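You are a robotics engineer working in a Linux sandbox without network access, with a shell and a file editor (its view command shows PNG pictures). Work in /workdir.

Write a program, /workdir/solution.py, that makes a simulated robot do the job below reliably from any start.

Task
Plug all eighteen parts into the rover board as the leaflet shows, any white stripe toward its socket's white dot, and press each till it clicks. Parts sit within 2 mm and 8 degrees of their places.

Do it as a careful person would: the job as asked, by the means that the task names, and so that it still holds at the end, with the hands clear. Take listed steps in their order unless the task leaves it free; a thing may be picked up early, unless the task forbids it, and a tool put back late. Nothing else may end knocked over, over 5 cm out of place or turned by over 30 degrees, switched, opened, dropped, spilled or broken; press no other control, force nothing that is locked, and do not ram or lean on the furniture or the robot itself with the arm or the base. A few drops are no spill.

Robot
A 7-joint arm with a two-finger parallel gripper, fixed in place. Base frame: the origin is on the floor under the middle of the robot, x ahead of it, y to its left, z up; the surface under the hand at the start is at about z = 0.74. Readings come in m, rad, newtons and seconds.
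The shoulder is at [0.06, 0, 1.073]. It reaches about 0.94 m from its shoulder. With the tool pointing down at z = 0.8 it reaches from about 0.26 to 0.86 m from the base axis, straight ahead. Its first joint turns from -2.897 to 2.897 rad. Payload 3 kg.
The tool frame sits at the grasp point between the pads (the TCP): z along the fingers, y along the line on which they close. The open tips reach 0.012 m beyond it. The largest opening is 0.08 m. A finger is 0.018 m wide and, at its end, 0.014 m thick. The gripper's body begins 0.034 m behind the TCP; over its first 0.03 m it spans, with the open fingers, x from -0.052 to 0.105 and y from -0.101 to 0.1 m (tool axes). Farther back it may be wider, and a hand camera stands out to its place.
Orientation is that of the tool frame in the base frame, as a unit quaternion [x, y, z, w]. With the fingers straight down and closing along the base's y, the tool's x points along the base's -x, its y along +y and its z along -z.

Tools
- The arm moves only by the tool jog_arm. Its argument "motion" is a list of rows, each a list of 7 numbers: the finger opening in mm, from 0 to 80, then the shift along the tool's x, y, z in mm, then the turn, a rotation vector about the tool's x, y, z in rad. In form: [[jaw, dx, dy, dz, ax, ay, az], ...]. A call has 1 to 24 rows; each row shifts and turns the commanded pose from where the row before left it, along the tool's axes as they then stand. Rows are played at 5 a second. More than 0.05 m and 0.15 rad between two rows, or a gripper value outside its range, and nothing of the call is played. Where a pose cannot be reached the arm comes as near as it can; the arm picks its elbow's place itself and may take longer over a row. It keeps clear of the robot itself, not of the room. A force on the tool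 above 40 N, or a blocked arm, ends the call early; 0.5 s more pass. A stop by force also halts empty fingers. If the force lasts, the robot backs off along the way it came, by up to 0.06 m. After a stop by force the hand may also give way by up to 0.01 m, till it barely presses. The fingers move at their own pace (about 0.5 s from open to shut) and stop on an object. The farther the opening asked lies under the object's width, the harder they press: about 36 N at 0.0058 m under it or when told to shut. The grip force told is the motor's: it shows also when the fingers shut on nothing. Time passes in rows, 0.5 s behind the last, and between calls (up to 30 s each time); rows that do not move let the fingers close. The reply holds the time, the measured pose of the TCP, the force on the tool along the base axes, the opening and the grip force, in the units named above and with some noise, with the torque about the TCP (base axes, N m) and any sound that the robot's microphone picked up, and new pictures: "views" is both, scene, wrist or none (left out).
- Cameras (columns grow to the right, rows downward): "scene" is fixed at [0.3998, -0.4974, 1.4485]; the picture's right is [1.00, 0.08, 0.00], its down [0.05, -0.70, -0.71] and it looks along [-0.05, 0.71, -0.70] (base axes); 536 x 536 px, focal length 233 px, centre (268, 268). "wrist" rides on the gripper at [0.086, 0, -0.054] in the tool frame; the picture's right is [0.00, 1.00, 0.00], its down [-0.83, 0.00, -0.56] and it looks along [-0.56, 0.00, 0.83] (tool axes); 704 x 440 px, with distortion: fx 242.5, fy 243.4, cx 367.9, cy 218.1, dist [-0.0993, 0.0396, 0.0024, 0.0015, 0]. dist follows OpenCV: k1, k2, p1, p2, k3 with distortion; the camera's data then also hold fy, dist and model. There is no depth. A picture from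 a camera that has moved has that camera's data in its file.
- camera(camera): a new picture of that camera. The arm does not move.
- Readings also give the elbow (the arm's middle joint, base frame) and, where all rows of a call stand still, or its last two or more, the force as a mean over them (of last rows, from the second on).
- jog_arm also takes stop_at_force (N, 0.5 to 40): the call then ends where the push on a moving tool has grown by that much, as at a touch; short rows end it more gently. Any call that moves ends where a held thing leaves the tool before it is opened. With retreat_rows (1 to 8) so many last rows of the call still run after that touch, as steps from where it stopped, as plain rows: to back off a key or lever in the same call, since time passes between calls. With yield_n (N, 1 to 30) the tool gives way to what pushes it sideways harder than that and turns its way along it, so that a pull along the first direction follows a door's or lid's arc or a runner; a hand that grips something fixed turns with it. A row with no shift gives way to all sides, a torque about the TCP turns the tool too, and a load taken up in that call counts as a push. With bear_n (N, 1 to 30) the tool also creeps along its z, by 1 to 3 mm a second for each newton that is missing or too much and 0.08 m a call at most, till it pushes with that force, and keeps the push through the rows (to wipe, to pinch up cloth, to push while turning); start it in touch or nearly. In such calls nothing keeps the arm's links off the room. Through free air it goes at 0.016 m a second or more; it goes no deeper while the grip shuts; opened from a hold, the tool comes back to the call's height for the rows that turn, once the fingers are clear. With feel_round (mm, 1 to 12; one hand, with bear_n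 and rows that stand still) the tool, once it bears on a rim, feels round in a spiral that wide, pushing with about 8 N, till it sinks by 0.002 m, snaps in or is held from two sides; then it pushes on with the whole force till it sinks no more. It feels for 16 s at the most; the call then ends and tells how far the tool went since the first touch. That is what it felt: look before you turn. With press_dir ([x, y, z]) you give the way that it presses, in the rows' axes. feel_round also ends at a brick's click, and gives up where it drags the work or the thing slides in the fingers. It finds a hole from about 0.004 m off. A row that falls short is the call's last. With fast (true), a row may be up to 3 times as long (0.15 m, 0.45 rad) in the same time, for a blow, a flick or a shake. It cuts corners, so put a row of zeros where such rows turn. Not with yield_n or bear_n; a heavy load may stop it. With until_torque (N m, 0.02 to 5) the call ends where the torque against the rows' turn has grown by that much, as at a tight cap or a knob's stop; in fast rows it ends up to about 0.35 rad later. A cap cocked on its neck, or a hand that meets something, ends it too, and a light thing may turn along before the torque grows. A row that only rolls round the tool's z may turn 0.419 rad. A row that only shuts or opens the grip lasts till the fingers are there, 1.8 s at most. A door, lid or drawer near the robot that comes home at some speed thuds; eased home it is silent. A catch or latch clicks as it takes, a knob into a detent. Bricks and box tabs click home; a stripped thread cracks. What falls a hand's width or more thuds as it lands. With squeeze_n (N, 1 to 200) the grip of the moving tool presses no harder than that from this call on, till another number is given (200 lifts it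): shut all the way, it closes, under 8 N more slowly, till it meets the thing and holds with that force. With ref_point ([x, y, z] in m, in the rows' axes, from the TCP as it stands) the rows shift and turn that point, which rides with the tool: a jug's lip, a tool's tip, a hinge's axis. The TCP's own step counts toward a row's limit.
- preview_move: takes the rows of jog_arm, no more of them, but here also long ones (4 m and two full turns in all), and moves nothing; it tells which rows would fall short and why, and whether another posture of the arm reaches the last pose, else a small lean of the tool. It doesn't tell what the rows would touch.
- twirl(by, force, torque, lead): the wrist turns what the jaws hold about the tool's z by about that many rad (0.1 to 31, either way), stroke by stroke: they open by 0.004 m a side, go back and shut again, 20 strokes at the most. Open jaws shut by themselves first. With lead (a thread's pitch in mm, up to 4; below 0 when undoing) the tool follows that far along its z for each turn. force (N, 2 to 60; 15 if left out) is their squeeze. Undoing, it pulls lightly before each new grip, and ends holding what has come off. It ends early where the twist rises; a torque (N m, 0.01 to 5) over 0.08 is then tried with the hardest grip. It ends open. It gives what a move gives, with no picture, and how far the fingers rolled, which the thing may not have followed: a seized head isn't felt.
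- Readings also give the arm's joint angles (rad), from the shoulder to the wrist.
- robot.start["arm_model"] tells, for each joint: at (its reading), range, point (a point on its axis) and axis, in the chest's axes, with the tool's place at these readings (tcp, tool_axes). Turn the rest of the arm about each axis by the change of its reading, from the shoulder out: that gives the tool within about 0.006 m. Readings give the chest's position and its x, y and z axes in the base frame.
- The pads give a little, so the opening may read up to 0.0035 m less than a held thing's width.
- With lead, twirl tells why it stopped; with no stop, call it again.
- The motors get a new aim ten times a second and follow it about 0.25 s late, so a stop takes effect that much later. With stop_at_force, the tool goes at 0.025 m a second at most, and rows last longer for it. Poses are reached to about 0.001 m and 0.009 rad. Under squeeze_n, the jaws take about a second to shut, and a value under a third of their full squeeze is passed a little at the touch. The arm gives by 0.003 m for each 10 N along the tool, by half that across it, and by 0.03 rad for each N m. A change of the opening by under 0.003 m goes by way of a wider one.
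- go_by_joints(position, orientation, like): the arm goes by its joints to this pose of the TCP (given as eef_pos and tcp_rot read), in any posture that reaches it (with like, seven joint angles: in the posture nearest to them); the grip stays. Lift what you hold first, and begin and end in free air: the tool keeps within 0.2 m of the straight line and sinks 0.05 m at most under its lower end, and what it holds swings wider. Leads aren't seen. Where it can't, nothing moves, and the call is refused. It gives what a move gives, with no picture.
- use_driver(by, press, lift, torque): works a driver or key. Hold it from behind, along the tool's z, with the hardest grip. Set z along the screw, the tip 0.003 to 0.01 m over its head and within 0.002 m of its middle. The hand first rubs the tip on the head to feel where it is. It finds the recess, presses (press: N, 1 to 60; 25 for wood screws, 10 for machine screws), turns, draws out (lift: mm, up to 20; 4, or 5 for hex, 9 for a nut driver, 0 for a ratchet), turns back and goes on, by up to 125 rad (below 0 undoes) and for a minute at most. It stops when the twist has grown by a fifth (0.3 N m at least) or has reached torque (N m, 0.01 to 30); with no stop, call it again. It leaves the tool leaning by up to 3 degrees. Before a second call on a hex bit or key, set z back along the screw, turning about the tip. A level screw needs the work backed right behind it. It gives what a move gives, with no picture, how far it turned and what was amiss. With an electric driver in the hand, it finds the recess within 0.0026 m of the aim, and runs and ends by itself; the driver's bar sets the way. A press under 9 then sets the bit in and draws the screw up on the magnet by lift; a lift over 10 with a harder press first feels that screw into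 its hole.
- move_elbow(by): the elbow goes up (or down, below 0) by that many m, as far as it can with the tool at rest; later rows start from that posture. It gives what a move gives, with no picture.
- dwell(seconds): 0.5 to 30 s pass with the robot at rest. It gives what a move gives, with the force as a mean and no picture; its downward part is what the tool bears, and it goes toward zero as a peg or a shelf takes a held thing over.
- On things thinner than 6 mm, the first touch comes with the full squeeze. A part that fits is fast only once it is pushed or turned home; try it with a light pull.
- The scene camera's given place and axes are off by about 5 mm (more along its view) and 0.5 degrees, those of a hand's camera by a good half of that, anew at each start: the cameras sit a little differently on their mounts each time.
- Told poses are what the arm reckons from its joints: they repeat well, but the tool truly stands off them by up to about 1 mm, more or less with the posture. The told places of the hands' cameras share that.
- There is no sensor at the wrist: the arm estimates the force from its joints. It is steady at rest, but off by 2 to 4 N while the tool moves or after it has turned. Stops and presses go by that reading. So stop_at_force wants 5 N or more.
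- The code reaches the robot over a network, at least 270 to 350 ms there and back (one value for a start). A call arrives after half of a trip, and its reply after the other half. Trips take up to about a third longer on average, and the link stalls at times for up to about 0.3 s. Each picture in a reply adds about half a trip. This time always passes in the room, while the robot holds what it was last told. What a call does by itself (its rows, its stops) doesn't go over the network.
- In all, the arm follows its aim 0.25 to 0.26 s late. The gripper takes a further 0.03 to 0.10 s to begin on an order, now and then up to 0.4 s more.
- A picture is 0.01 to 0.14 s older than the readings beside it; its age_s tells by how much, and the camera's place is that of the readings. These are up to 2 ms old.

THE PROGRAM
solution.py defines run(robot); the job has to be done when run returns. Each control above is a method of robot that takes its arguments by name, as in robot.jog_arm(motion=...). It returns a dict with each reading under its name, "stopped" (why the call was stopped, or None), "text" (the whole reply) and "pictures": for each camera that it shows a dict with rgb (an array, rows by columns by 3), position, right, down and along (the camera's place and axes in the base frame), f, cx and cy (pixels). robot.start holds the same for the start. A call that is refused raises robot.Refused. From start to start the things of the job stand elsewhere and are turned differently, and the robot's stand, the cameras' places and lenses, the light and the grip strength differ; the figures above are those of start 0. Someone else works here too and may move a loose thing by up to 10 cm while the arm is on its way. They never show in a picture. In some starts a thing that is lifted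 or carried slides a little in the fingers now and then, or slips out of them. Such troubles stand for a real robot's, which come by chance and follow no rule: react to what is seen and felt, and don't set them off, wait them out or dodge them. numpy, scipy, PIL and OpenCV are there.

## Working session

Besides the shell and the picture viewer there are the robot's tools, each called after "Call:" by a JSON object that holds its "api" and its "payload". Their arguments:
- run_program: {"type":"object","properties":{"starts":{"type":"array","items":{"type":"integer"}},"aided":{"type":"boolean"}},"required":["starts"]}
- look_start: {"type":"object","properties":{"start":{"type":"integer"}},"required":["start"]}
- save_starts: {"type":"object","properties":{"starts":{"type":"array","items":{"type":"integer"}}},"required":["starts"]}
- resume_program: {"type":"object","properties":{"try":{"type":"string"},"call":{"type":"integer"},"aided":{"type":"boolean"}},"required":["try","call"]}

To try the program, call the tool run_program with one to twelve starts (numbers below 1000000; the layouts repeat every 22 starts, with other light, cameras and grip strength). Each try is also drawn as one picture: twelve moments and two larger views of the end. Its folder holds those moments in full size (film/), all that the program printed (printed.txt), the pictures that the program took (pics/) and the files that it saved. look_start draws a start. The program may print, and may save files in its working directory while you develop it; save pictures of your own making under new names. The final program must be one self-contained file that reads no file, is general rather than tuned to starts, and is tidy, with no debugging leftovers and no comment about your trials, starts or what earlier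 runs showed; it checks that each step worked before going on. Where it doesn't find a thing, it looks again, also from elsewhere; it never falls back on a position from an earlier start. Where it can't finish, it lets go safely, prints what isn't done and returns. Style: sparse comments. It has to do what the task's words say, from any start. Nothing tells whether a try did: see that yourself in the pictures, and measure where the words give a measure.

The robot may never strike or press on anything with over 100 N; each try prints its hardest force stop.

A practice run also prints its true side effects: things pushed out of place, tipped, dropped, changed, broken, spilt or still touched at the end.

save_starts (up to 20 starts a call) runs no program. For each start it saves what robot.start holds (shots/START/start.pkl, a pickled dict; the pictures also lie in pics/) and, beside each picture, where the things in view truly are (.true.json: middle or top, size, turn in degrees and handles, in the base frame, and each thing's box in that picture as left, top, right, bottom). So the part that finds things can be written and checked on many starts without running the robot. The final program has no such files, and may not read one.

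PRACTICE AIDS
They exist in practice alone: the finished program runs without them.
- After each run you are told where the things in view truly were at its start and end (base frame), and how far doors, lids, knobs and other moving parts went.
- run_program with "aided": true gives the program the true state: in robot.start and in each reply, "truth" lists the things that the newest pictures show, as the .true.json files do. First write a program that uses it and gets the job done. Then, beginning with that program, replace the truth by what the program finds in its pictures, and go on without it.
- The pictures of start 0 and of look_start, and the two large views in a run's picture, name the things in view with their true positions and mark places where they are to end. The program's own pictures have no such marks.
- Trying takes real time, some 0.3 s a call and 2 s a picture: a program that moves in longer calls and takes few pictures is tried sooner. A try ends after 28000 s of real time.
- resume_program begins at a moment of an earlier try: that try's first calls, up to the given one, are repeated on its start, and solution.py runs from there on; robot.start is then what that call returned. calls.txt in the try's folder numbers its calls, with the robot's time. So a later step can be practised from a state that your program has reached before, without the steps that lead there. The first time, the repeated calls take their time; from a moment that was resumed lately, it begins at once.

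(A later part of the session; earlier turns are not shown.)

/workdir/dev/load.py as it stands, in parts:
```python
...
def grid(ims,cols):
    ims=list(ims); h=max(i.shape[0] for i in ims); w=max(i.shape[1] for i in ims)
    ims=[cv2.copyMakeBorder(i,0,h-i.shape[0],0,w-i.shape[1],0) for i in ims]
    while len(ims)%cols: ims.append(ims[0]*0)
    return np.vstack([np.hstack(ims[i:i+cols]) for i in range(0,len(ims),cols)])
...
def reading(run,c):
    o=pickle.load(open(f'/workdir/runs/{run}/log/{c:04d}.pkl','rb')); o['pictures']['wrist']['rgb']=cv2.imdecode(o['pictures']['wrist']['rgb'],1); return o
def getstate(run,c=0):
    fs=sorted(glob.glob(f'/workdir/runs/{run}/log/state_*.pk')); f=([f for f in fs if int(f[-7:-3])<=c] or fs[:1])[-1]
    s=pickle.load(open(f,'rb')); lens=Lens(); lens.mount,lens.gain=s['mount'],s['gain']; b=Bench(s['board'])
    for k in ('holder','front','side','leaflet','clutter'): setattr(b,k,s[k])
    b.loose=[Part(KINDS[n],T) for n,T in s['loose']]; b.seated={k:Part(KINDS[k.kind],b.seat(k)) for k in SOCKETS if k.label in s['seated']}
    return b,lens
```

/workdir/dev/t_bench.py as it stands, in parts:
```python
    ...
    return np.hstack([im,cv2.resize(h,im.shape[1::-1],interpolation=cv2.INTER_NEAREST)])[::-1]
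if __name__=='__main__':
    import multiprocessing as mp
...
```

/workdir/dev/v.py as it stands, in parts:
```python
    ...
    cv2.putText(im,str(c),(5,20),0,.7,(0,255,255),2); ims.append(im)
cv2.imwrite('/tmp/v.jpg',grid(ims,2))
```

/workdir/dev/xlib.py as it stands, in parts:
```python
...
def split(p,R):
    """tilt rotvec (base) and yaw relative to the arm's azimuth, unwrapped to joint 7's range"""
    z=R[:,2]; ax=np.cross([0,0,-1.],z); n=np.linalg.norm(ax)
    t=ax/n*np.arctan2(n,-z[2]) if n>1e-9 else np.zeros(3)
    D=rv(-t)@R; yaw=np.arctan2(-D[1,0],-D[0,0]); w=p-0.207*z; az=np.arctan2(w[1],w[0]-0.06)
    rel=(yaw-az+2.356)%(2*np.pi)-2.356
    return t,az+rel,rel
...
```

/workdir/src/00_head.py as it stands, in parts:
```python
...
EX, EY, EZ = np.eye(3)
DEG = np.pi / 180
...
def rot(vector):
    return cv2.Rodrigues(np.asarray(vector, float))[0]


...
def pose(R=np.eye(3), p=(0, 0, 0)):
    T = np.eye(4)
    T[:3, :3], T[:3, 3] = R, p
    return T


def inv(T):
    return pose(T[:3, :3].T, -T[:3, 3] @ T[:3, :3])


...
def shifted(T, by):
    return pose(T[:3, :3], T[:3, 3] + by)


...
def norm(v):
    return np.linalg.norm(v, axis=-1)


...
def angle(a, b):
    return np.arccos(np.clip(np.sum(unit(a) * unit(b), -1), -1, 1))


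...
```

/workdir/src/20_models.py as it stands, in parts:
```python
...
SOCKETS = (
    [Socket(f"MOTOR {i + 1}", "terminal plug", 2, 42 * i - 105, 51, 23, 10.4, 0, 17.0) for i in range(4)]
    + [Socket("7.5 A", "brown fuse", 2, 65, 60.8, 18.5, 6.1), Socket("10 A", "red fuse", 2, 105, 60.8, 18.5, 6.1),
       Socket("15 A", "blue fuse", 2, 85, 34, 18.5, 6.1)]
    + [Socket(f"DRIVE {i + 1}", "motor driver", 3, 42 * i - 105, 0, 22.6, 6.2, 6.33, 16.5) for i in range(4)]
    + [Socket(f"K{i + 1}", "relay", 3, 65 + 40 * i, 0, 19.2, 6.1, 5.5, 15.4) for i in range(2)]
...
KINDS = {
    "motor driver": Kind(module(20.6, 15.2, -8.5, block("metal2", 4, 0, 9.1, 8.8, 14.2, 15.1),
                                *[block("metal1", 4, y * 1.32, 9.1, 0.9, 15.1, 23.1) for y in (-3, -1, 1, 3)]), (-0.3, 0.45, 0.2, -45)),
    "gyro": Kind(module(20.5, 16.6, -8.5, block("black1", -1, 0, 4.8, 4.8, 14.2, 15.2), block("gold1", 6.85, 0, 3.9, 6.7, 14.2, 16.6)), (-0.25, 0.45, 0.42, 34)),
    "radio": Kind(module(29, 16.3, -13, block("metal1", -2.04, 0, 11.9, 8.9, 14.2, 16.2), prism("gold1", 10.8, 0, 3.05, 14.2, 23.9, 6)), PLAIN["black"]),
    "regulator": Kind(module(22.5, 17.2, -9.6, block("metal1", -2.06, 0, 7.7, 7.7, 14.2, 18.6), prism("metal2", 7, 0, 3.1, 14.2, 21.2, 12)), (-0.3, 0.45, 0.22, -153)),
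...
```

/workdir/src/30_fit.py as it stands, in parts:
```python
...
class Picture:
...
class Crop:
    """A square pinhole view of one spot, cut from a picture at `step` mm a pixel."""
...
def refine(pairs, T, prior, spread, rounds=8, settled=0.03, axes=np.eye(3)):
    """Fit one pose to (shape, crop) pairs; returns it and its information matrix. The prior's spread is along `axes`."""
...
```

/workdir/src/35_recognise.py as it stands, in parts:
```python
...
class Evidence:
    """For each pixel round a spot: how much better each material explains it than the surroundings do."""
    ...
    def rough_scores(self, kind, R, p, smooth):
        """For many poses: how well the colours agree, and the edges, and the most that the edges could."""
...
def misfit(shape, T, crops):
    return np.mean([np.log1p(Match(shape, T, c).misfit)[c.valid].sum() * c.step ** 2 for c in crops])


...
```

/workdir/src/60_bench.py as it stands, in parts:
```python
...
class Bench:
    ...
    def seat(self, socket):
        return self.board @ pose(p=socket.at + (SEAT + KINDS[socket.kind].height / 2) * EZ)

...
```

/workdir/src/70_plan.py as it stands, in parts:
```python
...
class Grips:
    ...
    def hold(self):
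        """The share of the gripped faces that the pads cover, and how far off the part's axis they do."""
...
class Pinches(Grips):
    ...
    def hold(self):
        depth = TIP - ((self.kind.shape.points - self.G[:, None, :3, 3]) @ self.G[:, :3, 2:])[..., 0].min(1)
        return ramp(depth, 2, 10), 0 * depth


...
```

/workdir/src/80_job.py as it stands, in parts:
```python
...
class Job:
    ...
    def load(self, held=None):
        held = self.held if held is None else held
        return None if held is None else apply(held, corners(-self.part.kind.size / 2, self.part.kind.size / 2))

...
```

```bash
cd /workdir; for s in 0 1 2 3 5 13 14 17; do grep -a -B4 "seated .* tilt [4-9]$" runs/018_start$s/printed.txt | grep -av "==== \|^--\|inspect\|picked\|let go\|plan" | cut -d']' -f2- | cut -c1-175; done | head -60
```

```text
  hold fit 0.24 [-0.   0.3  0.7 -4.3 -2.  -2.3] w 15.2 truth d[ 0.8 -0.  -0.2] tilt 1
  press True 6.5/0 6.2/1 5.3/3 4.9/4 4.1/5 3.6/8 3.0/10 2.8/11 2.8/11 1.5/11 0.5/9* 0.2/9 0.2/5 0.2/3 0.2/1 xy [-0.8  0.3]
  seated DRIVE 3 True 1 [-0.7 -0.3 -0.1 -2.8  1.8  1.3] truth d[-0.4 -0.3 -0.1] tilt 5
  hold fit 0.13 [-0.1 -0.5  0.7 -1.1 -6.1  0.1] w 14.8 truth d[ 0.9 -1.1 -2.2] tilt 1
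  press True 7.4/0 7.0/3 6.4/4 6.2/5 5.4/6 5.2/8 4.9/10 4.6/11 3.8/13 2.1/9* 2.0/4 2.0/2 xy [-1.3 -0.9]
  seated DRIVE 4 True 1 [ 0.5 -0.   2.2  1.7 -5.7 -0.1] truth d[-0.5  0.5  0.9] tilt 6
  hold fit 0.42 [ 0.1  0.3  0.2  0.8  4.6 -0.6] w 13.7 truth d[-0.5  0.3  0.7] tilt 1
  press True 7.7/0 6.7/0 5.7/2 4.7/3 4.0/6 3.9/6 3.1/9 2.6/10 2.6/10 0.5/10* 0.4/3 0.4/1 xy [ 0.6 -0.7]
  seated BUZZER True 1 [ 0.9  0.3  1.1 -2.1 -0.7  0.4] truth d[0.1 1.  0.4] tilt 5
  hold fit 0.30 [-0.   0.7 -0.9 -0.7 -1.4  0.2] w 16.7 truth d[-0.8  1.1 -0.2] tilt 1
  press True 7.6/0 6.7/2 6.2/4 5.9/6 5.6/8 5.4/8 4.7/10 3.6/9 3.3/9 1.8/8* 1.7/4 1.7/1 xy [ 0.8 -0.1]
  seated 5 V True 1 [ 0.4  0.4  1.4  1.  -0.8 -0.5] truth d[0.2 1.3 0.9] tilt 1
  seated 7.5 A True 3 [-0.5  1.   0.1  4.6  1.8  2.7] truth d[0.2 1.5 1. ] tilt 0
  seated BUZZER True 3 [ 0.   0.4  0.5 -0.   5.1 -2.1] truth d[0.1 1.  0.4] tilt 5
  hold fit 0.38 [ 0.   0.2  0.8  1.1 -0.7 -1.5] w 13.6 truth d[ 0.2  0.8 -0.5] tilt 5
  press False 8.2/0 6.7/1 6.2/3 6.1/6 6.0/8 6.0/8 6.0/8 5.9/10 5.9/12 5.9/14 5.8/15 5.8/16 5.8/17 6.1/9 5.8/5 6.0/3 6.0/3 6.6/1 xy [ 1.7 -0.6]
  hold fit 0.32 [ 0.  -0.4  0.4 -0.7  0.5  1. ] w 13.9 truth d[ 0.9  0.5 -0.1] tilt 5
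  press True 7.3/0 6.1/1 5.4/2 4.5/4 4.2/6 3.8/7 3.7/8 3.3/9 3.3/10 2.5/10 0.4/8* 0.4/4 0.3/2 xy [0.4 0.2]
  seated BUZZER True 1 [-0.4  0.2  0.3 -2.4 -2.3 -0.2] truth d[0.5 0.2 0.4] tilt 5
  hold fit 0.33 [ 0.  -0.1 -0.3 -0.5 -1.4  0.7] w 16.7 truth d[ 1.  -0.6  0.4] tilt 1
  press True 7.0/0 6.2/1 5.7/2 5.2/5 4.8/6 3.9/8 3.5/9 3.4/10 2.7/11 1.3/10* 1.3/5 1.3/2 xy [-0.1 -0.3]
  seated 5 V True 1 [ 0.3  0.5  1.5  0.7 -0.3  0.9] truth d[0.6 0.4 1.9] tilt 1
  seated DRIVE 3 True 3 [-0.5 -1.2 -0.3 -6.7  1.  -0.6] truth d[ 0.6 -0.4 -0.1] tilt 3
  seated BUZZER True 3 [-0.3  0.4  1.  -0.5 -6.1  0. ] truth d[0.5 0.2 0.4] tilt 5
  hold fit 0.60 [ 0.  -0.9  1.9  0.1 -0.4  0.2] w 17.9 truth d[-0.2 -1.8  0.7] tilt 1
  press True 7.2/0 5.9/1 5.3/3 5.4/5 5.0/7 4.9/10 4.9/10 2.5/10 2.3/9 2.3/9 2.0/11 1.9/11 -0.1/10 -0.5/10* -1.0/11 -1.0/6 -1.0/3 -0.9/2 xy [-0.8  0.2]
  seated 7.5 A True 1 [-0.3  0.1 -0.1  4.8 -0.8  0.8] truth d[-1.   0.5 -0. ] tilt 4
  holder rise 2.0
  hold fit 0.47 [ 0.1  0.5  0.8  0.3  3.5 -0.2] w 13.8 truth d[-0.4  0.3  0.7] tilt 1
  press True 7.7/0 6.0/0 5.5/2 4.5/4 4.3/5 3.3/7 2.6/8 2.4/9 1.0/9 0.3/9* -0.0/9 -0.0/5 -0.0/0 xy [ 0.1 -0.4]
  seated BUZZER True 1 [0.9 0.6 0.6 0.8 0.6 1.4] truth d[-0.4  0.6  0.4] tilt 4
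  hold fit 0.38 [0.  0.5 1.  0.8 0.  1.6] w 16.6 truth d[0.3 0.9 0.8] tilt 1
  press True 7.3/0 6.0/1 5.3/2 4.3/4 3.8/7 3.7/8 3.6/8 3.3/9 2.1/10 2.1/10 0.6/9* 0.5/2 xy [-0.7 -0.1]
  seated 5 V True 1 [ 1.1  0.5  1.6 -0.5 -0.1  2.1] truth d[-0.4  0.7  1.9] tilt 1
  seated 7.5 A True 3 [-0.6  0.5 -0.6  6.1  1.1  0.1] truth d[-1.   0.5 -0. ] tilt 4
  hold fit 0.53 [-0.2 -0.3 -1.6 -0.3  3.4 -0.3] w 14.7 truth d[-0.5 -0.8 -0.5] tilt 4
  press True 7.2/0 6.3/0 5.7/2 5.5/5 5.4/6 4.3/8 4.3/10 4.3/10 4.0/11 3.7/12 1.4/10* 1.4/3 1.4/2 xy [ 1.8 -0.4]
  seated BUZZER True 1 [ 0.4  0.4  0.5 -2.7  3.3  2.8] truth d[1.  0.2 0.4] tilt 6
  hold fit 0.61 [ 0.   0.2 -2.5 -0.1 -0.3 -0. ] w 17.9 truth d[ 0.2 -0.9 -1.7] tilt 2
  press True 8.2/0 7.8/2 6.9/4 6.3/4 5.4/5 4.9/7 4.7/8 4.6/8 4.1/9 2.0/7* 2.0/4 2.0/2 xy [ 0.5 -0.2]
  seated 7.5 A True 1 [-0.2  1.3  1.8  2.3  2.  -0.7] truth d[-0.   0.6 -0.1] tilt 4
  hold fit 0.24 [ 0.   0.1 -1.7  0.  -1.2  0.2] w 19.6 truth d[ 0.7 -0.9 -2. ] tilt 0
  press True 8.0/0 7.6/1 6.8/2 6.2/4 5.8/5 5.6/5 4.1/7 2.5/6* 2.5/3 2.5/2 xy [0.3 0.1]
  seated DRIVE 1 True 1 [-0.1  0.3  1.4 -5.2 -0.1  0.1] truth d[1.1 0.  0.9] tilt 5
  hold fit 0.27 [ 0.   0.5 -0.6 -2.5 -2.5 -1.1] w 15.1 truth d[ 0.6  0.7 -0.4] tilt 1
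  press True 8.0/0 6.7/2 6.0/3 5.6/5 4.9/6 4.4/7 3.5/9 3.2/9 2.6/9 1.5/8* 1.1/8 1.1/5 1.1/1 xy [-0.1  0.1]
  seated DRIVE 2 True 1 [-0.7 -0.4 -0.  -3.3  2.7  1.7] truth d[-0.4  0.5  0.9] tilt 5
  hold fit 0.27 [ 0.   0.2 -1.3 -2.8 -1.8 -0.9] w 15.1 truth d[-0.8 -0.1 -1. ] tilt 1
  press True 7.7/0 7.2/1 6.7/3 6.3/6 5.9/8 4.9/8 4.8/8 4.5/10 3.6/11 3.5/10 2.0/10* 1.9/5 1.9/3 1.9/1 xy [ 0.6 -0.4]
  seated DRIVE 3 True 1 [ 0.4 -0.5  1.4  3.9  2.  -1. ] truth d[0.4 0.7 0.9] tilt 4
  hold fit 0.27 [ 0.   0.7 -1.3  0.7 -0.7 -0.2] w 16.8 truth d[-0.3  0.4 -0.5] tilt 1
  press True 7.6/0 6.5/2 6.3/5 6.0/6 5.9/8 5.4/10 5.2/10 5.0/11 4.0/12 1.7/10* 1.6/2 xy [ 1.1 -0.1]
  seated 5 V True 1 [ 1.   0.4  2.   0.   1.2 -0.9] truth d[0.2 1.2 0.8] tilt 0
  seated 7.5 A False 3 [-0.3  0.5 -0.3  8.3  1.8  2.5] truth d[-0.   0.6 -0.1] tilt 4
  seated 7.5 A True 3 [-0.2  0.1  0.5  6.6 -0.8  1.7] truth d[-0.   0.6 -0.1] tilt 4
    preview no
    preview no
    preview no
DRIVE 4: no way to grip it
  seated 7.5 A False 3 [-0.4  0.6 -0.8  8.5  1.6  0.8] truth d[-0.   0.6 -0.1] tilt 4
```

```bash
cd /workdir/dev; cat > a_tmp.py <<'E'
from load import *
import re
ims=[]
for s in (0,1,5,14,13,17):
    r=f'018_start{s}'; lab=None
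    for l in open(f'/workdir/runs/{r}/printed.txt',errors='replace'):
        if '====' in l: lab=l.split('==== ')[1].strip()
        m=re.match(r'\[(\d+) .*hold fit ([\d.]+) \[([^\]]*)\].*tilt (\d+)',l)
        if m and (lab.startswith('DRIVE') or lab=='BUZZER') and int(m[4])<3:
            d=np.array(m[3].split(),float)
            if norm(d[3:])>2.9 or len(ims)<1:
                im=cv2.imread(f'/workdir/runs/{r}/ov/{int(m[1]):04d}_hold.jpg'); cv2.putText(im,f'{s}:{m[1]} {d[3:].round()}',(2,14),0,.5,(0,255,0),1); ims.append(im)
print(len(ims)); cv2.imwrite('/tmp/v.jpg',grid(ims[:12],4))
E
python3 a_tmp.py; cat ../src/30_fit.py | sed -n 60,158p
```

```text
11
        uv = np.round(self.project(points)).astype(int)
        inside = ((uv >= 0) & (uv < self.clear.shape[::-1])).all(-1)
        uv = np.where(inside[..., None], uv, 0)
        return inside & (self.clear[uv[..., 1], uv[..., 0]] > 0)


def corners(lo, hi):
    return np.array(list(itertools.product(*zip(lo, hi))), float)


class Crop:
    """A square pinhole view of one spot, cut from a picture at `step` mm a pixel."""

    def __init__(self, picture, spot, half, step):
        distance = norm(spot - picture.T[:3, 3])
        self.T = pose(facing(spot - picture.T[:3, 3]), picture.T[:3, 3])
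        self.inverse, self.step = inv(self.T), step
        self.size, self.focal = int(2 * half / step), distance / step
        u = (np.arange(self.size) - (self.size - 1) / 2) / self.focal
        self.rays = np.stack(np.broadcast_arrays(u[None], u[:, None], 1.0), -1)
        pixels = picture.pixels(self.rays @ (picture.T[:3, :3].T @ self.T[:3, :3]).T)
        mid = self.size // 2
        scale = np.sqrt(abs(np.linalg.det(pixels[[mid, mid + 1], [mid + 1, mid]] - pixels[mid, mid]))) + 1e-6
        softness = max(picture.lens.softness, 0.6 * scale)
        rgb, self.valid = picture.sample(pixels, np.sqrt(softness ** 2 - picture.lens.softness ** 2))
        self.softness = min(softness / scale, 5.0)
        self.level = max(np.median(rgb.mean(2)[self.valid]) if self.valid.any() else 0, 20)
        self.image = rgb @ OPPONENT.T / np.float32(self.level + 10)
        rows = np.arange(self.size * FINE) // FINE
        self.cell = rows[:, None] * self.size + rows


class Match:
    """A shape drawn into a crop, its faces shaded to suit the crop best."""

    def __init__(self, shape, T, crop):
        self.shape, self.crop, self.T, n = shape, crop, crop.inverse @ T, crop.size
        self.faces = shape.render(self.T, crop.focal * FINE, n * FINE)
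        shades = shape.shade[self.faces]
        self.used = np.flatnonzero(np.bincount(np.r_[0, shades.ravel()]))
        count = len(self.used)
        index = np.searchsorted(self.used, np.arange(self.used[-1] + 1))[shades]
        cover = np.bincount((crop.cell * count + index).ravel(), minlength=n * n * count)
        self.cover = blur(cover.astype(np.float32).reshape(n, n, count) / FINE ** 2, crop.softness)
        ground = self.cover[..., :1]
        free = ((ground[..., 0] > 0.97) & crop.valid).astype(np.float32)[..., None]
        stack = np.concatenate([crop.image * free, free], 2)
        wide = 1.0 + 1.3 * crop.softness
        stack = blur(stack, wide) + 0.02 * cv2.blur(stack, (15, 15))
        backdrop = stack[..., :3] / (stack[..., 3:] + 1e-6)
        rest = crop.image - ground * backdrop
        A = (self.cover[..., 1:] * crop.valid[..., None]).reshape(n * n, -1)
        area = A.sum(0) + 1e-3
        sums = A.T @ rest.reshape(-1, 3)
        means = A.T @ crop.image.reshape(-1, 3) / area[:, None]
        self.colours = np.linalg.solve(A.T @ A + np.diag(0.02 * area + 0.3), sums + means * (0.02 * area + 0.3)[:, None])
        self.model = ground * backdrop + (A @ self.colours.astype(np.float32)).reshape(n, n, 3)
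        self.backdrop, self.wide = backdrop, wide
        error = (crop.image - self.model) * crop.valid[..., None]
        self.error = error - 0.8 * blur(error, 2 * wide)
        self.spread = 0.02 + 0.05 * blur(np.maximum(crop.image[..., 0], self.model[..., 0]), 1.5)
        self.misfit = np.sum(self.error ** 2, 2) / self.spread ** 2

    def normal_equations(self):
        """For a small shift and turn of the shape along its own axes."""
        crop, cover = self.crop, self.cover
        gx, gy = (cv2.Sobel(self.model, -1, *d, scale=1 / 8) for d in ((1, 0), (0, 1)))
        edges = cv2.erode(crop.valid.astype(np.uint8), np.ones((3, 3))) & (cover.max(2) < 0.97)
        at = np.nonzero(edges)
        depth = self.shape.depth(self.T, self.faces[FINE // 2::FINE, FINE // 2::FINE], crop.rays).astype(np.float32)
        depth = cv2.erode(depth, np.ones((2 * int(crop.softness + 1) + 1,) * 2))[at]
        depth = np.where(depth < 9e3, depth, self.T[2, 3])
        rays, gx, gy = crop.rays[at], gx[at], gy[at]
        pull = np.stack([gx, gy, -gx * rays[:, :1] - gy * rays[:, 1:2]], -1) * (-crop.focal / depth)[:, None, None]
        pull = pull @ self.T[:3, :3]
        J = np.concatenate([pull, np.cross(apply(inv(self.T), rays * depth[:, None])[:, None], pull)], 2)
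        # an edge's weight must not grow with its contrast, nor with glare
        scale = self.spread[at] ** 2 + 0.1 * crop.softness ** 2 * np.sum(gx ** 2 + gy ** 2, 1)
        weight = 1 / (scale + 0.25 * np.sum(self.error[at] ** 2, 1))
        W = (J * weight[:, None, None]).reshape(-1, 6)
        return W.T @ J.reshape(-1, 6), W.T @ self.error[at].ravel()


def refine(pairs, T, prior, spread, rounds=8, settled=0.03, axes=np.eye(3)):
    """Fit one pose to (shape, crop) pairs; returns it and its information matrix. The prior's spread is along `axes`."""
    hold = np.kron(np.eye(2), axes) / spread
    hold = hold @ hold.T
    reach = max(shape.radius for shape, _ in pairs)
    lever = np.r_[1, 1, 1, reach, reach, reach]
    for _ in range(rounds):
        H, g = (0.1 * sum(terms) for terms in zip(*(Match(s, T, c).normal_equations() for s, c in pairs)))
        g = g + hold @ untwist(inv(T) @ prior)
        step = 1.3 * np.linalg.solve(H + hold + np.diag(0.3 * lever ** 2), g)
        step /= np.maximum(1, 1 + 0.3 * np.diag(hold) / np.diag(H + hold))
        size = np.abs(step * lever).max()
        T = T @ twist(step * min(1, 2.5 * pairs[0][1].step / max(size, 1e-9)))
        if size < settled:
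            break
    return T, H
```

View /tmp/v.jpg

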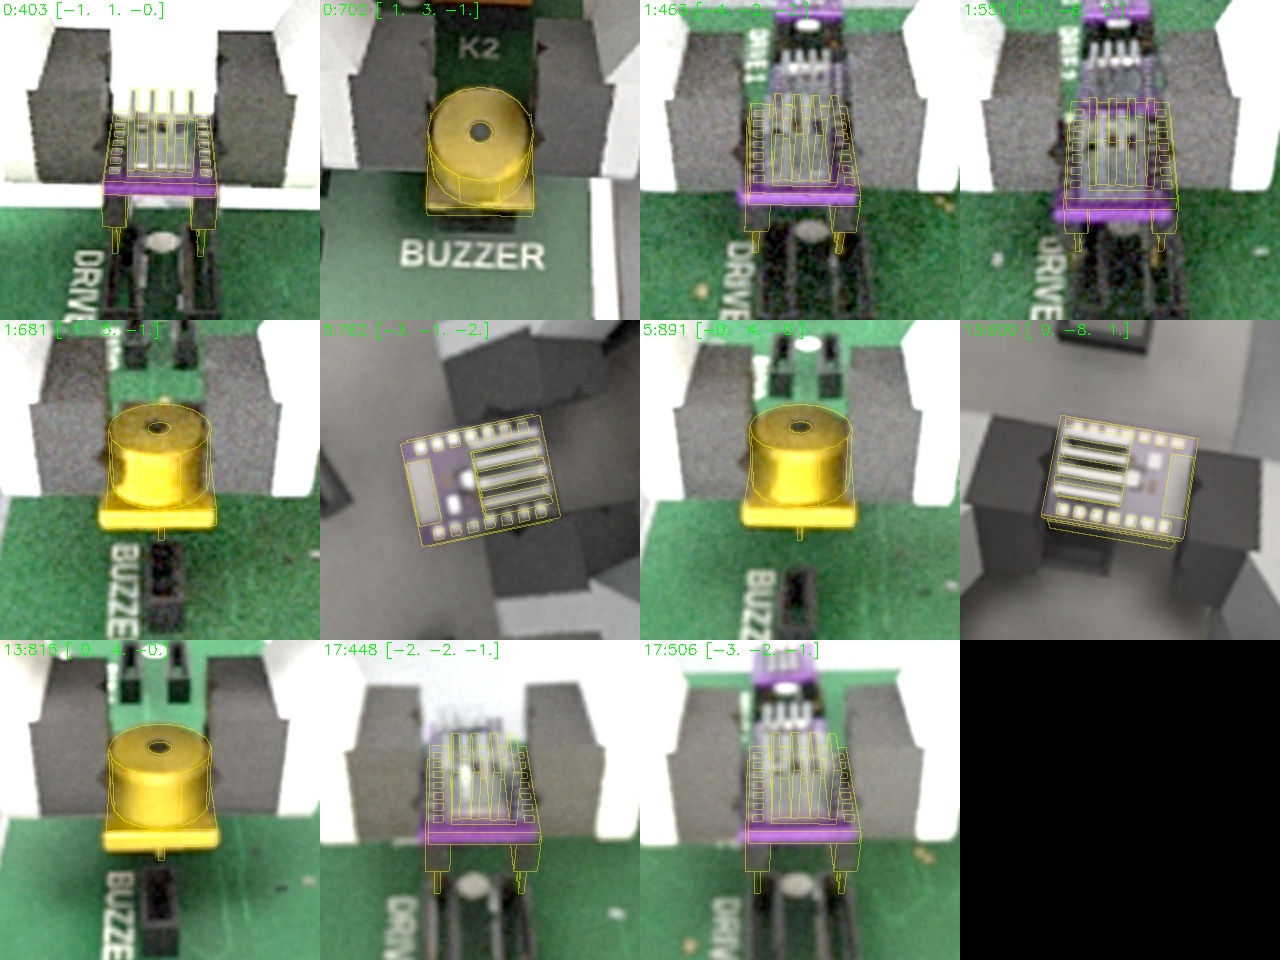

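```bash
cd /workdir/dev; sed -n 1,58p ../src/30_fit.py | sed -n 25,58p; sed -n 1,193p ../src/35_recognise.py
```

```text
        self.opening = reading["width"] * 1000
        self.clear = np.ones(self.rgb.shape[:2], np.uint8)
        self.hide(self.tool, corners([-60, -110, -45], [24, 110, -32]))
        for side in (-1, 1):
            for lo, hi in (((-11, -1.5, -11), (11, 17, 14)), ((-12, 7, -45), (12, 31, -8))):
                self.hide(self.tool, (corners(lo, hi) + EY * self.opening / 2) * [1, side, 1])

    @property
    def T(self):
        return self.told @ self.lens.mount

    def pixels(self, P):
        """Pixel places of points in the camera's frame."""
        depth = np.maximum(P[..., 2], 0.3 * norm(P))
        x, y = P[..., 0] / depth, P[..., 1] / depth
        k1, k2, p1, p2, k3 = self.dist
        r = x * x + y * y
        g = 1 + r * (k1 + r * (k2 + r * k3))
        bent = np.stack([x * g + 2 * p1 * x * y + p2 * (r + 2 * x * x), y * g + p1 * (r + 2 * y * y) + 2 * p2 * x * y], -1)
        return (bent * self.focal + self.centre).astype(np.float32)

    def project(self, points):
        return self.pixels(apply(inv(self.T), points))

    def hide(self, T, points):
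        outline = cv2.convexHull(self.project(apply(T, points)))
        cv2.fillConvexPoly(self.clear, np.round(outline).astype(np.int32), 0)

    def sample(self, pixels, smooth=0.0):
        rgb = self.rgb.astype(np.float32) * self.lens.gain
        rgb = blur(rgb, smooth) if smooth > 0.3 else rgb
        colours = cv2.remap(rgb, pixels, None, cv2.INTER_CUBIC, borderMode=cv2.BORDER_REPLICATE)
        return np.maximum(colours, 0), cv2.remap(self.clear, pixels, None, cv2.INTER_NEAREST) > 0

# ---------------------------------------------------------------- telling what lies where

MATERIALS = ["none", "key", *PLAIN]
HALF_TURN, QUARTER_TURN = pose(rot(np.pi * EZ)), pose(rot(np.pi / 2 * EZ))


def sphere(count):
    z = (2 * np.arange(count) + 1) / count - 1
    a = np.arange(count) * np.pi * (3 - np.sqrt(5))
    return np.c_[np.sqrt(1 - z * z) * np.cos(a), np.sqrt(1 - z * z) * np.sin(a), z]


DIRECTIONS = sphere(400).astype(np.float32)


def tones(image):
    return np.concatenate([np.log(image[..., :1] + 0.05), image[..., 1:] / (image[..., :1] + 0.1)], -1)


def likeness(tone, colour, purity=1.0):
    light, spread, saturation, hue = colour
    c, s = np.cos(hue * DEG), np.sin(hue * DEG)
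    along, across = c * tone[..., 1] + s * tone[..., 2] - purity * saturation, c * tone[..., 2] - s * tone[..., 1]
    d = ((tone[..., 0] - light) / spread) ** 2 + (along / (0.06 + 0.22 * saturation)) ** 2 + (across / (0.05 + 0.05 * saturation)) ** 2
    return np.exp(-d / 2).astype(np.float32)


@functools.cache
def face_materials(shape):
    return np.array([MATERIALS.index(m) for m in shape.material])[shape.shade]


def edges(image, step, faint):
    """Edge strength, up to 1, and twice the edge's direction, as complex numbers."""
    image = blur(image.astype(np.float32), 0.45 / step)
    gradient = (cv2.Sobel(image, -1, 1, 0) + 1j * cv2.Sobel(image, -1, 0, 1)) / (8 * step)
    return (np.sum(gradient ** 2, 2) / (np.sum(abs(gradient) ** 2, 2) + faint ** 2)).astype(np.complex64)


@functools.cache
def aspects(shape, count=72, distance=130.0, step=0.6):
    """Seen from each direction: sample points of the faces and of the edges, with what each stands for."""
    size = int(2.3 * shape.radius / step)
    v, u = np.mgrid[:size, :size]
    rays = np.dstack([u - (size - 1) / 2, v - (size - 1) / 2, np.full(u.shape, distance / step)]) * step / distance
    dither, table = (0.7548777 * u + 0.5698403 * v) % 1, []
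    looks = np.c_[np.r_[[np.zeros(3)], 0.4 * shape.normals], np.eye(len(MATERIALS))[face_materials(shape)] * 0.7]
    for direction in DIRECTIONS:
        T = inv(pose(facing(-direction), distance * direction))
        faces = shape.render(T, distance / step, size)
        depth, lines = shape.depth(T, faces, rays), edges(looks[faces], step, 0.3)
        at = tuple(np.argwhere(faces)[np.resize(np.argsort(dither[faces > 0]), count)].T)
        on = np.unravel_index(np.argsort((dither + 0.01) / (abs(lines) ** 3 + 1e-9), None)[:count], u.shape)
        depths = np.r_[depth[at], np.minimum(ndimage.minimum_filter(depth, 3)[on], distance + shape.radius)]
        points = apply(inv(T), np.r_[rays[at], rays[on]] * depths[:, None])
        table.append((points.T.astype(np.float32), face_materials(shape)[faces[at]], np.count_nonzero(faces) * step ** 2 / count,
                      lines[on].conj() * np.float32(np.sum(abs(lines) ** 3) * step ** 2 / count), T[0, :3]))
    return [np.array(column) for column in zip(*table)]


class Evidence:
    """For each pixel round a spot: how much better each material explains it than the surroundings do."""

    def __init__(self, picture, spot):
        self.crop = crop = Crop(picture, spot, 42, 0.7)
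        self.tone = tones(crop.image)
        self.off = norm(crop.rays[..., :2]) * crop.focal * crop.step
        ring = ramp(self.off, 20, 32) * crop.valid
        cells = np.clip((self.tone - (-2.5, -0.9, -0.9)) / (0.1, 0.03, 0.03), 0, 59)
        counts = np.bincount(np.round(cells).astype(int).reshape(-1, 3) @ (3600, 60, 1), ring.ravel(), 60 ** 3).reshape(60, 60, 60)
        near = ndimage.gaussian_filter(counts / (ring.sum() + 1), (1.6, 1.1, 1.1)) * 30
        self.ground = np.minimum(ndimage.map_coordinates(near, cells.transpose(2, 0, 1), order=1) / 0.15, 1).astype(np.float32)
        self.lines = edges(self.tone * (1, 2.5, 2.5), crop.step, 0.15) * cv2.erode(crop.valid.astype(np.uint8), np.ones((3, 3)))
        self.cache = {}

    def maps(self, kind, smooth):
        if (kind, smooth) not in self.cache:
            # small details take on some of the body's colour
            like = [likeness(self.tone, kind.colour)] + [np.maximum(likeness(self.tone, c), likeness(self.tone, c[:2] + kind.colour[2:], 0.4))
                                                         for c in PLAIN.values()]
            odds = np.log((np.dstack([self.ground, *like]) + 0.06) / (self.ground[..., None] + 0.06)) * self.crop.valid[..., None]
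            self.cache[kind, smooth] = blur(odds, smooth / self.crop.step)
            self.cache[smooth] = ndimage.gaussian_filter(self.lines, 0.8 * smooth / self.crop.step)
        return self.cache[kind, smooth]

    def amount(self, kind):
        """The area near the spot that has the kind's colour."""
        return np.sum((self.maps(kind, 0.5)[..., 1] > 1) & (self.off < 24)) * self.crop.step ** 2

    def pixels(self, P):
        size = self.crop.size
        return [np.clip(P[:, k] / P[:, 2] * np.float32(self.crop.focal) + np.float32(size / 2), 0, size - 1).astype(np.int32) for k in (1, 0)]

    def rough_scores(self, kind, R, p, smooth):
        """For many poses: how well the colours agree, and the edges, and the most that the edges could."""
        points, materials, area, lines, right = aspects(kind.shape)
        R, p = (self.crop.inverse[:3, :3] @ R).astype(np.float32), apply(self.crop.inverse, p).astype(np.float32)
        k = np.argmin((p[:, None] @ R)[:, 0] @ DIRECTIONS.T, 1)
        v, u = self.pixels(R @ points[k] + p[..., None])
        on_faces, on_edges = np.split(v * self.crop.size + u, 2, 1)
        colours = self.maps(kind, smooth).take(on_faces * len(MATERIALS) + materials[k]).sum(1) * area[k]
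        roll = (R[:, 0] - 1j * R[:, 1])[:, None] @ right[k][..., None]
        return np.array([colours, np.real(np.sum(self.cache[smooth].take(on_edges) * lines[k], 1) * roll.ravel() ** 2), abs(lines[k]).sum(1)])

    def score(self, kind, T):
        crop = self.crop
        materials = face_materials(kind.shape)[kind.shape.render(crop.inverse @ T, crop.focal * FINE, crop.size * FINE)]
        at = materials > 0
        return self.maps(kind, 0.1).take(crop.cell[at] * len(MATERIALS) + materials[at]).sum() * (crop.step / FINE) ** 2


def search_poses(kind, views, spot, reach, keep=5):
    """The best distinct poses of a kind near a spot, by a random search that narrows."""
    rng = np.random.default_rng(0)
    places = spot + rng.uniform(-1, 1, (1500, 3)) * (reach, reach, min(reach, 12))
    mass = sum(blur(np.maximum(v.maps(kind, 0.5)[..., 1], 0), 5 / v.crop.step)[tuple(v.pixels(apply(v.crop.inverse, places)))] ** 0.5 for v in views)
    centre = places[np.argsort(-mass)[:15]].mean(0)
    R = np.concatenate([Rotation.from_quat(rng.normal(size=(1600, 4))).as_matrix(),
                        Rotation.from_rotvec(np.outer(np.arange(400) * 0.9 * DEG, EZ)).as_matrix()])
    p = centre + (spot - centre) * rng.random((len(R), 1)) ** 3 + rng.normal(size=(len(R), 3)) * 2

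    def scores(R, p, smooth):
        sunk = TABLE + np.abs(R[:, 2]) @ kind.size * 0.3 - p[:, 2]
        astray = np.maximum(sunk, 0) + np.maximum(norm(p - spot) - reach - 5, 0)
        return (1, 12, 0) @ sum(v.rough_scores(kind, R, p, smooth) for v in views) / len(views) - 100 * astray

    for rounds, smooth, shift, turn, survivors in ((8, 1.7, 2.2, 0.1, 400), (18, 1.2, 1.4, 0.1, 100), (30, 0.8, 0.8, 0.07, 25), (40, 0.5, 0.4, 0.04, keep)):
        best = scores(R, p, smooth)
        for _ in range(rounds):
            size = rng.uniform(0.2, 1.5, (2, len(R), 1)) * rng.normal(size=(2, len(R), 3))
            R2, p2 = Rotation.from_rotvec(size[0] * turn).as_matrix() @ R, p + size[1] * shift
            new = scores(R2, p2, smooth)
            better = new > best
            R[better], p[better], best[better] = R2[better], p2[better], new[better]
        chosen, left = [], np.argsort(-best)
        while len(left) and len(chosen) < survivors:
            chosen.append(left[0])
            left = left[np.sum(R[left] * R[left[0]], (1, 2)) < 1 + 2 * np.cos(0.45 if survivors == keep else 0.2)]
        R, p, best = R[chosen], p[chosen], best[chosen]
    return [(score, pose(*Rp)) for score, *Rp in zip(best, R, p)]


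def misfit(shape, T, crops):
    return np.mean([np.log1p(Match(shape, T, c).misfit)[c.valid].sum() * c.step ** 2 for c in crops])


def polish(kind, pictures, T, steps=(0.7, 0.4), spread=(3, 3, 3, 0.3, 0.3, 0.3)):
    prior = T
    for step in steps:
        T, _ = refine([(kind.shape, Crop(q, T[:3, 3], kind.shape.radius + 5, step)) for q in pictures], T, prior, spread, 8, step / 8)
    return T


class Part:
    """A part as last seen; `fit` tells how well its edges and colours agreed with the pictures."""

    def __init__(self, kind, T, views=()):
        self.kind, self.T, self.fit, self.failed_grips, self.pictures = kind, T, 1.0, [], []
        if views:
            colours, lines, most = sum(v.rough_scores(kind, T[None, :3, :3], T[None, :3, 3], 0.3) for v in views)[:, 0]
            self.fit = lines / most + 0.1 * colours / len(views) / np.prod(kind.size) ** (2 / 3)

    @property
    def at(self):
        return self.T[:3, 3]

    @property
    def tilt(self):
        return angle(self.T[:3, 2], EZ)

    def covers(self, spot, margin):
        return (abs(apply(inv(self.T), np.r_[spot[:2], self.at[2]])) < self.kind.size / 2 + margin).all()


def recognise(pictures, spot, kinds, reach=12.0):
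    """The part that explains the pictures round a spot best, or None."""
    views = [Evidence(q, spot) for q in pictures]
    amounts = [np.mean([v.amount(kind) for v in views]) for kind in kinds]
    found = [(score, kind, T) for kind, amount in zip(kinds, amounts) if amount > max(8, 0.12 * max(amounts))
             for score, T in search_poses(kind, views, spot, reach)]
    found.sort(key=lambda f: -f[0])
    if not found or found[0][0] <= 0:
        return None
    found = [f for f in found if f[0] > 0.8 * found[0][0]][:6]
    crops = [Crop(q, found[0][2][:3, 3], max(f[1].shape.radius for f in found) + 7, 0.6) for q in pictures]

    def judged(kind, T):
        T, _ = refine([(kind.shape, c) for c in crops], T, T, (3, 3, 3, 0.3, 0.3, 0.3), 7, 0.1)
        return np.mean([v.score(kind, T) for v in views]) - 4 * misfit(kind.shape, T, crops), kind, T

    best = max((judged(kind, T) for _, kind, T in found), key=lambda f: f[0])
    _, kind, T = max(best, judged(best[1], best[2] @ (HALF_TURN if best[1].striped else QUARTER_TURN)), key=lambda f: f[0])
    return Part(kind, polish(kind, pictures, T, (0.38,)), views)
```

```bash
cd /workdir/dev; cat > t_hold.py <<'E'
from load import *
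import re
def cases():
    for s in (0,1,2,5,13,14,17):
        r=f'018_start{s}'; lab=None; first=False
        for l in open(f'/workdir/runs/{r}/printed.txt',errors='replace'):
            if '====' in l: lab=l.split('==== ')[1].strip()
            if ' inspect' in l:
                m=re.search(r'tilt (\d+) fit',l); t0=int(m[1]) if m else 0
            if ' plan ' in l: first='PLUG' in l; ax=re.search(r'ax. slant \d+',l)[0]
            m=re.match(r'\[(\d+) .*hold fit',l)
            if m and first:
                first=False; c=int(m[1]); b,lens=getstate(r,c); o=reading(r,c); k=[k for k in SOCKETS if k.label==lab][0]; kind=KINDS[k.kind]
                q=Picture(o,lens); prior=shifted(b.seat(k),18*EZ)
                ts=[t for t in o['truth'] if t['name'].replace(' module','')==k.kind]
                if not ts: continue
                t=min(ts,key=lambda t:norm(np.array(t['centre'])*1000-prior[:3,3]))
                if norm(np.array(t['centre'])*1000-prior[:3,3])<12: yield dict(run=s,c=c,kind=kind,name=k.kind,q=q,prior=prior,truth=t,ax=ax,t0=t0,B=b.board)
def fits(d,spread,free):
    kind,q,prior=d['kind'],d['q'],d['prior']; tool=q.tool; held=inv(tool)@prior
    view,axes=Evidence(q,prior[:3,3]),held[:3,:3].T
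    slides=np.array([(0,0,z,0,a,0) for z in np.arange(-4,12.1,0.5) for a in np.arange(-30,31,3)*DEG])
    tries=np.array([tool@pose(rot(s[3:])@held[:3,:3],held[:3,3]+s[:3]) for s in slides])
    best=tries[np.argmax((1,12,0)@view.rough_scores(kind,tries[:,:3,:3],tries[:,:3,3],0.5))]
    crops=[Crop(q,best[:3,3],kind.shape.radius+6,step) for step in (0.6,0.35)]
    out=[]
    for T,centre,sp in [(shifted(prior,z*tool[:3,2]),prior,spread) for z in (0,-1.2,1.2)]+[(best,best,free),(prior,prior,free)]:
        for crop in crops: T,_=refine([(kind.shape,crop)],T,centre,sp,axes=axes)
        out.append((misfit(kind.shape,T,crops[1:]),T))
    return out
if __name__=='__main__':
    R=[]
    for d in cases():
        d['old']=fits(d,(0.1,0.3,1,0.03,0.03,0.02),(0.1,0.3,1,0.03,0.03,0.02)); d['new']=fits(d,(0.1,0.15,1,0.002,0.002,0.002),(0.1,0.15,1,0.002,0.03,0.002))
        d['tool']=d['q'].tool; del d['q'],d['kind']; R.append(d)
    pickle.dump(R,open('/tmp/hold.pk','wb')); print(len(R))
E
time python3 t_hold.py; cat > a_tmp.py <<'E'
from load import *
R=pickle.load(open('/tmp/hold.pk','rb'))
tl=lambda T:np.degrees(angle(T[:3,2],EZ))
for d in R:
    old=min(d['old'][:4],key=lambda f:f[0]*(1.03 if f is d['old'][3] else 1))[1]; h0=min(d['new'][:3],key=lambda f:f[0]); h1=min(d['new'][3:],key=lambda f:f[0])
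    if d['truth']['tilt']>2 or tl(old)>3 or h1[0]<0.95*h0[0]:
        print(d['run'],d['c'],d['name'][:8],d['ax'],'t0',d['t0'],'truth',d['truth']['tilt'],'old %.1f h1 %.1f ratio %.3f'%(tl(old),tl(h1[1]),h1[0]/h0[0]))
E
python3 a_tmp.py
```

```text
112
0 130 red fuse axx slant 30 t0 90 truth 0 old 4.3 h1 4.3 ratio 0.986
0 214 blue fus axx slant 35 t0 91 truth 1 old 4.1 h1 3.5 ratio 0.936
0 326 terminal axy slant 15 t0 0 truth 0 old 4.7 h1 2.6 ratio 1.015
0 365 terminal axy slant 5 t0 1 truth 1 old 1.6 h1 0.5 ratio 0.914
0 613 relay axy slant 0 t0 2 truth 2 old 3.1 h1 2.8 ratio 0.982
0 702 buzzer axx slant 30 t0 94 truth 1 old 3.3 h1 2.2 ratio 0.997
0 731 controll axy slant 0 t0 14 truth 0 old 3.6 h1 1.0 ratio 0.996
0 997 radio axy slant 0 t0 0 truth 0 old 3.8 h1 0.8 ratio 1.000
0 1029 regulato axy slant 0 t0 1 truth 1 old 4.0 h1 3.6 ratio 1.002
1 360 terminal axy slant 5 t0 0 truth 2 old 5.1 h1 0.3 ratio 1.001
1 394 motor dr axy slant 0 t0 1 truth 1 old 3.5 h1 3.5 ratio 0.995
1 426 motor dr axy slant 0 t0 1 truth 4 old 1.2 h1 0.7 ratio 0.998
1 584 relay axy slant 0 t0 2 truth 1 old 4.2 h1 4.1 ratio 1.006
1 681 buzzer axy slant 0 t0 1 truth 1 old 4.9 h1 6.0 ratio 0.984
1 714 controll axx slant 20 t0 1 truth 2 old 6.0 h1 2.2 ratio 1.016
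2 77 red fuse axx slant 0 t0 0 truth 0 old 2.8 h1 3.3 ratio 0.935
2 185 terminal axy slant 0 t0 1 truth 1 old 3.6 h1 2.6 ratio 1.000
2 219 terminal axy slant 0 t0 1 truth 1 old 5.8 h1 1.9 ratio 0.995
2 288 motor dr axy slant 0 t0 0 truth 1 old 4.4 h1 5.5 ratio 0.989
5 45 brown fu axx slant 0 t0 1 truth 7 old 7.9 h1 8.6 ratio 0.873
5 203 brown fu axx slant 40 t0 90 truth 2 old 3.4 h1 3.4 ratio 0.938
5 310 terminal axx slant 15 t0 0 truth 1 old 2.4 h1 2.3 ratio 0.917
5 690 motor dr axx slant 0 t0 1 truth 0 old 4.4 h1 3.3 ratio 1.004
5 724 motor dr axy slant 0 t0 6 truth 6 old 1.1 h1 28.3 ratio 0.965
5 851 relay axy slant 0 t0 1 truth 1 old 3.3 h1 2.6 ratio 0.919
5 891 buzzer axy slant 0 t0 1 truth 0 old 4.1 h1 4.0 ratio 0.829
5 1002 gyro axy slant 0 t0 1 truth 1 old 2.7 h1 2.6 ratio 0.863
5 1062 radio axy slant 0 t0 1 truth 1 old 1.0 h1 1.0 ratio 0.885
5 1094 regulato axy slant 0 t0 0 truth 1 old 1.1 h1 0.7 ratio 0.845
13 242 brown fu axx slant 25 t0 92 truth 1 old 22.0 h1 21.4 ratio 0.819
13 280 red fuse axy slant 0 t0 1 truth 1 old 6.9 h1 6.5 ratio 0.927
13 313 blue fus axx slant 0 t0 2 truth 2 old 5.6 h1 5.4 ratio 0.837
13 347 terminal axy slant 0 t0 0 truth 1 old 0.7 h1 0.7 ratio 0.823
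13 380 terminal axy slant 0 t0 1 truth 1 old 1.7 h1 1.2 ratio 0.852
13 436 terminal axy slant 0 t0 1 truth 1 old 2.1 h1 1.2 ratio 0.854
13 473 terminal axy slant 5 t0 0 truth 1 old 8.3 h1 34.3 ratio 1.014
13 623 motor dr axy slant 0 t0 1 truth 4 old 3.5 h1 14.7 ratio 1.040
13 737 relay axy slant 0 t0 1 truth 1 old 6.1 h1 11.0 ratio 1.028
13 815 buzzer axy slant 0 t0 0 truth 1 old 3.2 h1 1.7 ratio 0.984
14 185 terminal axx slant 15 t0 0 truth 0 old 3.1 h1 3.1 ratio 0.947
14 221 terminal axy slant 10 t0 0 truth 0 old 3.5 h1 3.1 ratio 0.975
14 558 buzzer axy slant 10 t0 4 truth 4 old 3.4 h1 4.2 ratio 1.000
14 624 gyro axy slant 0 t0 1 truth 3 old 3.1 h1 0.4 ratio 0.999
14 692 regulato axy slant 0 t0 1 truth 1 old 1.0 h1 1.5 ratio 0.916
17 1044 relay axy slant 0 t0 2 truth 3 old 7.5 h1 3.5 ratio 0.986
17 1200 gyro axy slant 0 t0 1 truth 3 old 5.2 h1 2.1 ratio 0.974
17 1234 radio axy slant 0 t0 1 truth 1 old 3.3 h1 0.6 ratio 1.005
real	2m19.359s
user	2m15.535s
sys	0m3.694s
```

```bash
cd /workdir; python3 - <<'E'
import re,glob,collections
C=collections.Counter(); 
for f in sorted(glob.glob('runs/018_*/printed.txt')):
    if 'start3' in f: continue
    seen=set()
    for l in open(f,errors='replace'):
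        m=re.search(r'inspect \[[^\]]*\] (.*?) (\[[^\]]*\]) tilt (\d+) fit ([\d.]+) truth d\[[^\]]*\] tilt (\d+)',l)
        if m and int(m[3])<25 and m[2] not in seen:
            seen.add(m[2]); e,t=int(m[3]),int(m[5]); C[min(e,3),min(t,3)]+=1
            if e>2 or t>1: print(f[13:-12],m[1][:8],m[2],e,t,m[4],end=' | ')
print(C)
for f in sorted(glob.glob('runs/018_*/printed.txt')):
    if 'start3' in f: continue
    for l in open(f,errors='replace'):
        if ' plan ' in l: p=l[l.index('plan')+5:][:48]
        m=re.search(r'hold fit ([\d.]+) \[([^\]]*)\]',l)
        if m:
            d=[float(x) for x in m[2].split()]
            if abs(d[2])>2.8 or abs(d[4])>7: print(f[13:-12],p,l.strip()[l.index('hold')+5:][:110])
E
```

```text
t0 controll [ 158. -113.   14.] 14 15 0.78 | t13 buzzer [   0. -258.    8.] 3 0 0.99 | t13 controll [-155. -243.   15.] 3 0 0.76 | t14 buzzer [-248.    8.    8.] 4 0 0.90 | t14 controll [ 237. -249.   14.] 19 18 0.73 | t5 motor dr [ 321. -117.   12.] 6 0 0.61 | t5 controll [ -46. -253.   14.] 18 18 0.70 | Counter({(1, 0): 66, (0, 0): 31, (2, 0): 19, (3, 0): 4, (3, 3): 3})
t1 move c2.8 axy slant 55 pick 34c goal 55 lv1 hold fit 0.40 [ 0.   0.   2.  -0.2 10.   0.1] w 15.2 truth d[ 1.  -0.2  1.4] tilt 0
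t13 move c3.3 axx slant 60 pick 30c goal 60 lv1 hold fit 0.22 [ 0.4 -0.7 -3.1  0.1 -7.9  0.8] w 20.2 truth d[-2.1  0.4 -1.8] tilt 1
t5 PLUG c0.3 axx slant 0 pick 1 goal 0 lv1 hold 0.7 fit 0.66 [-0.2 -0.4 -1.5 -0.8  7.9  0.6] w 18.3 truth d[0.5 1.3 0.5] tilt 7
```

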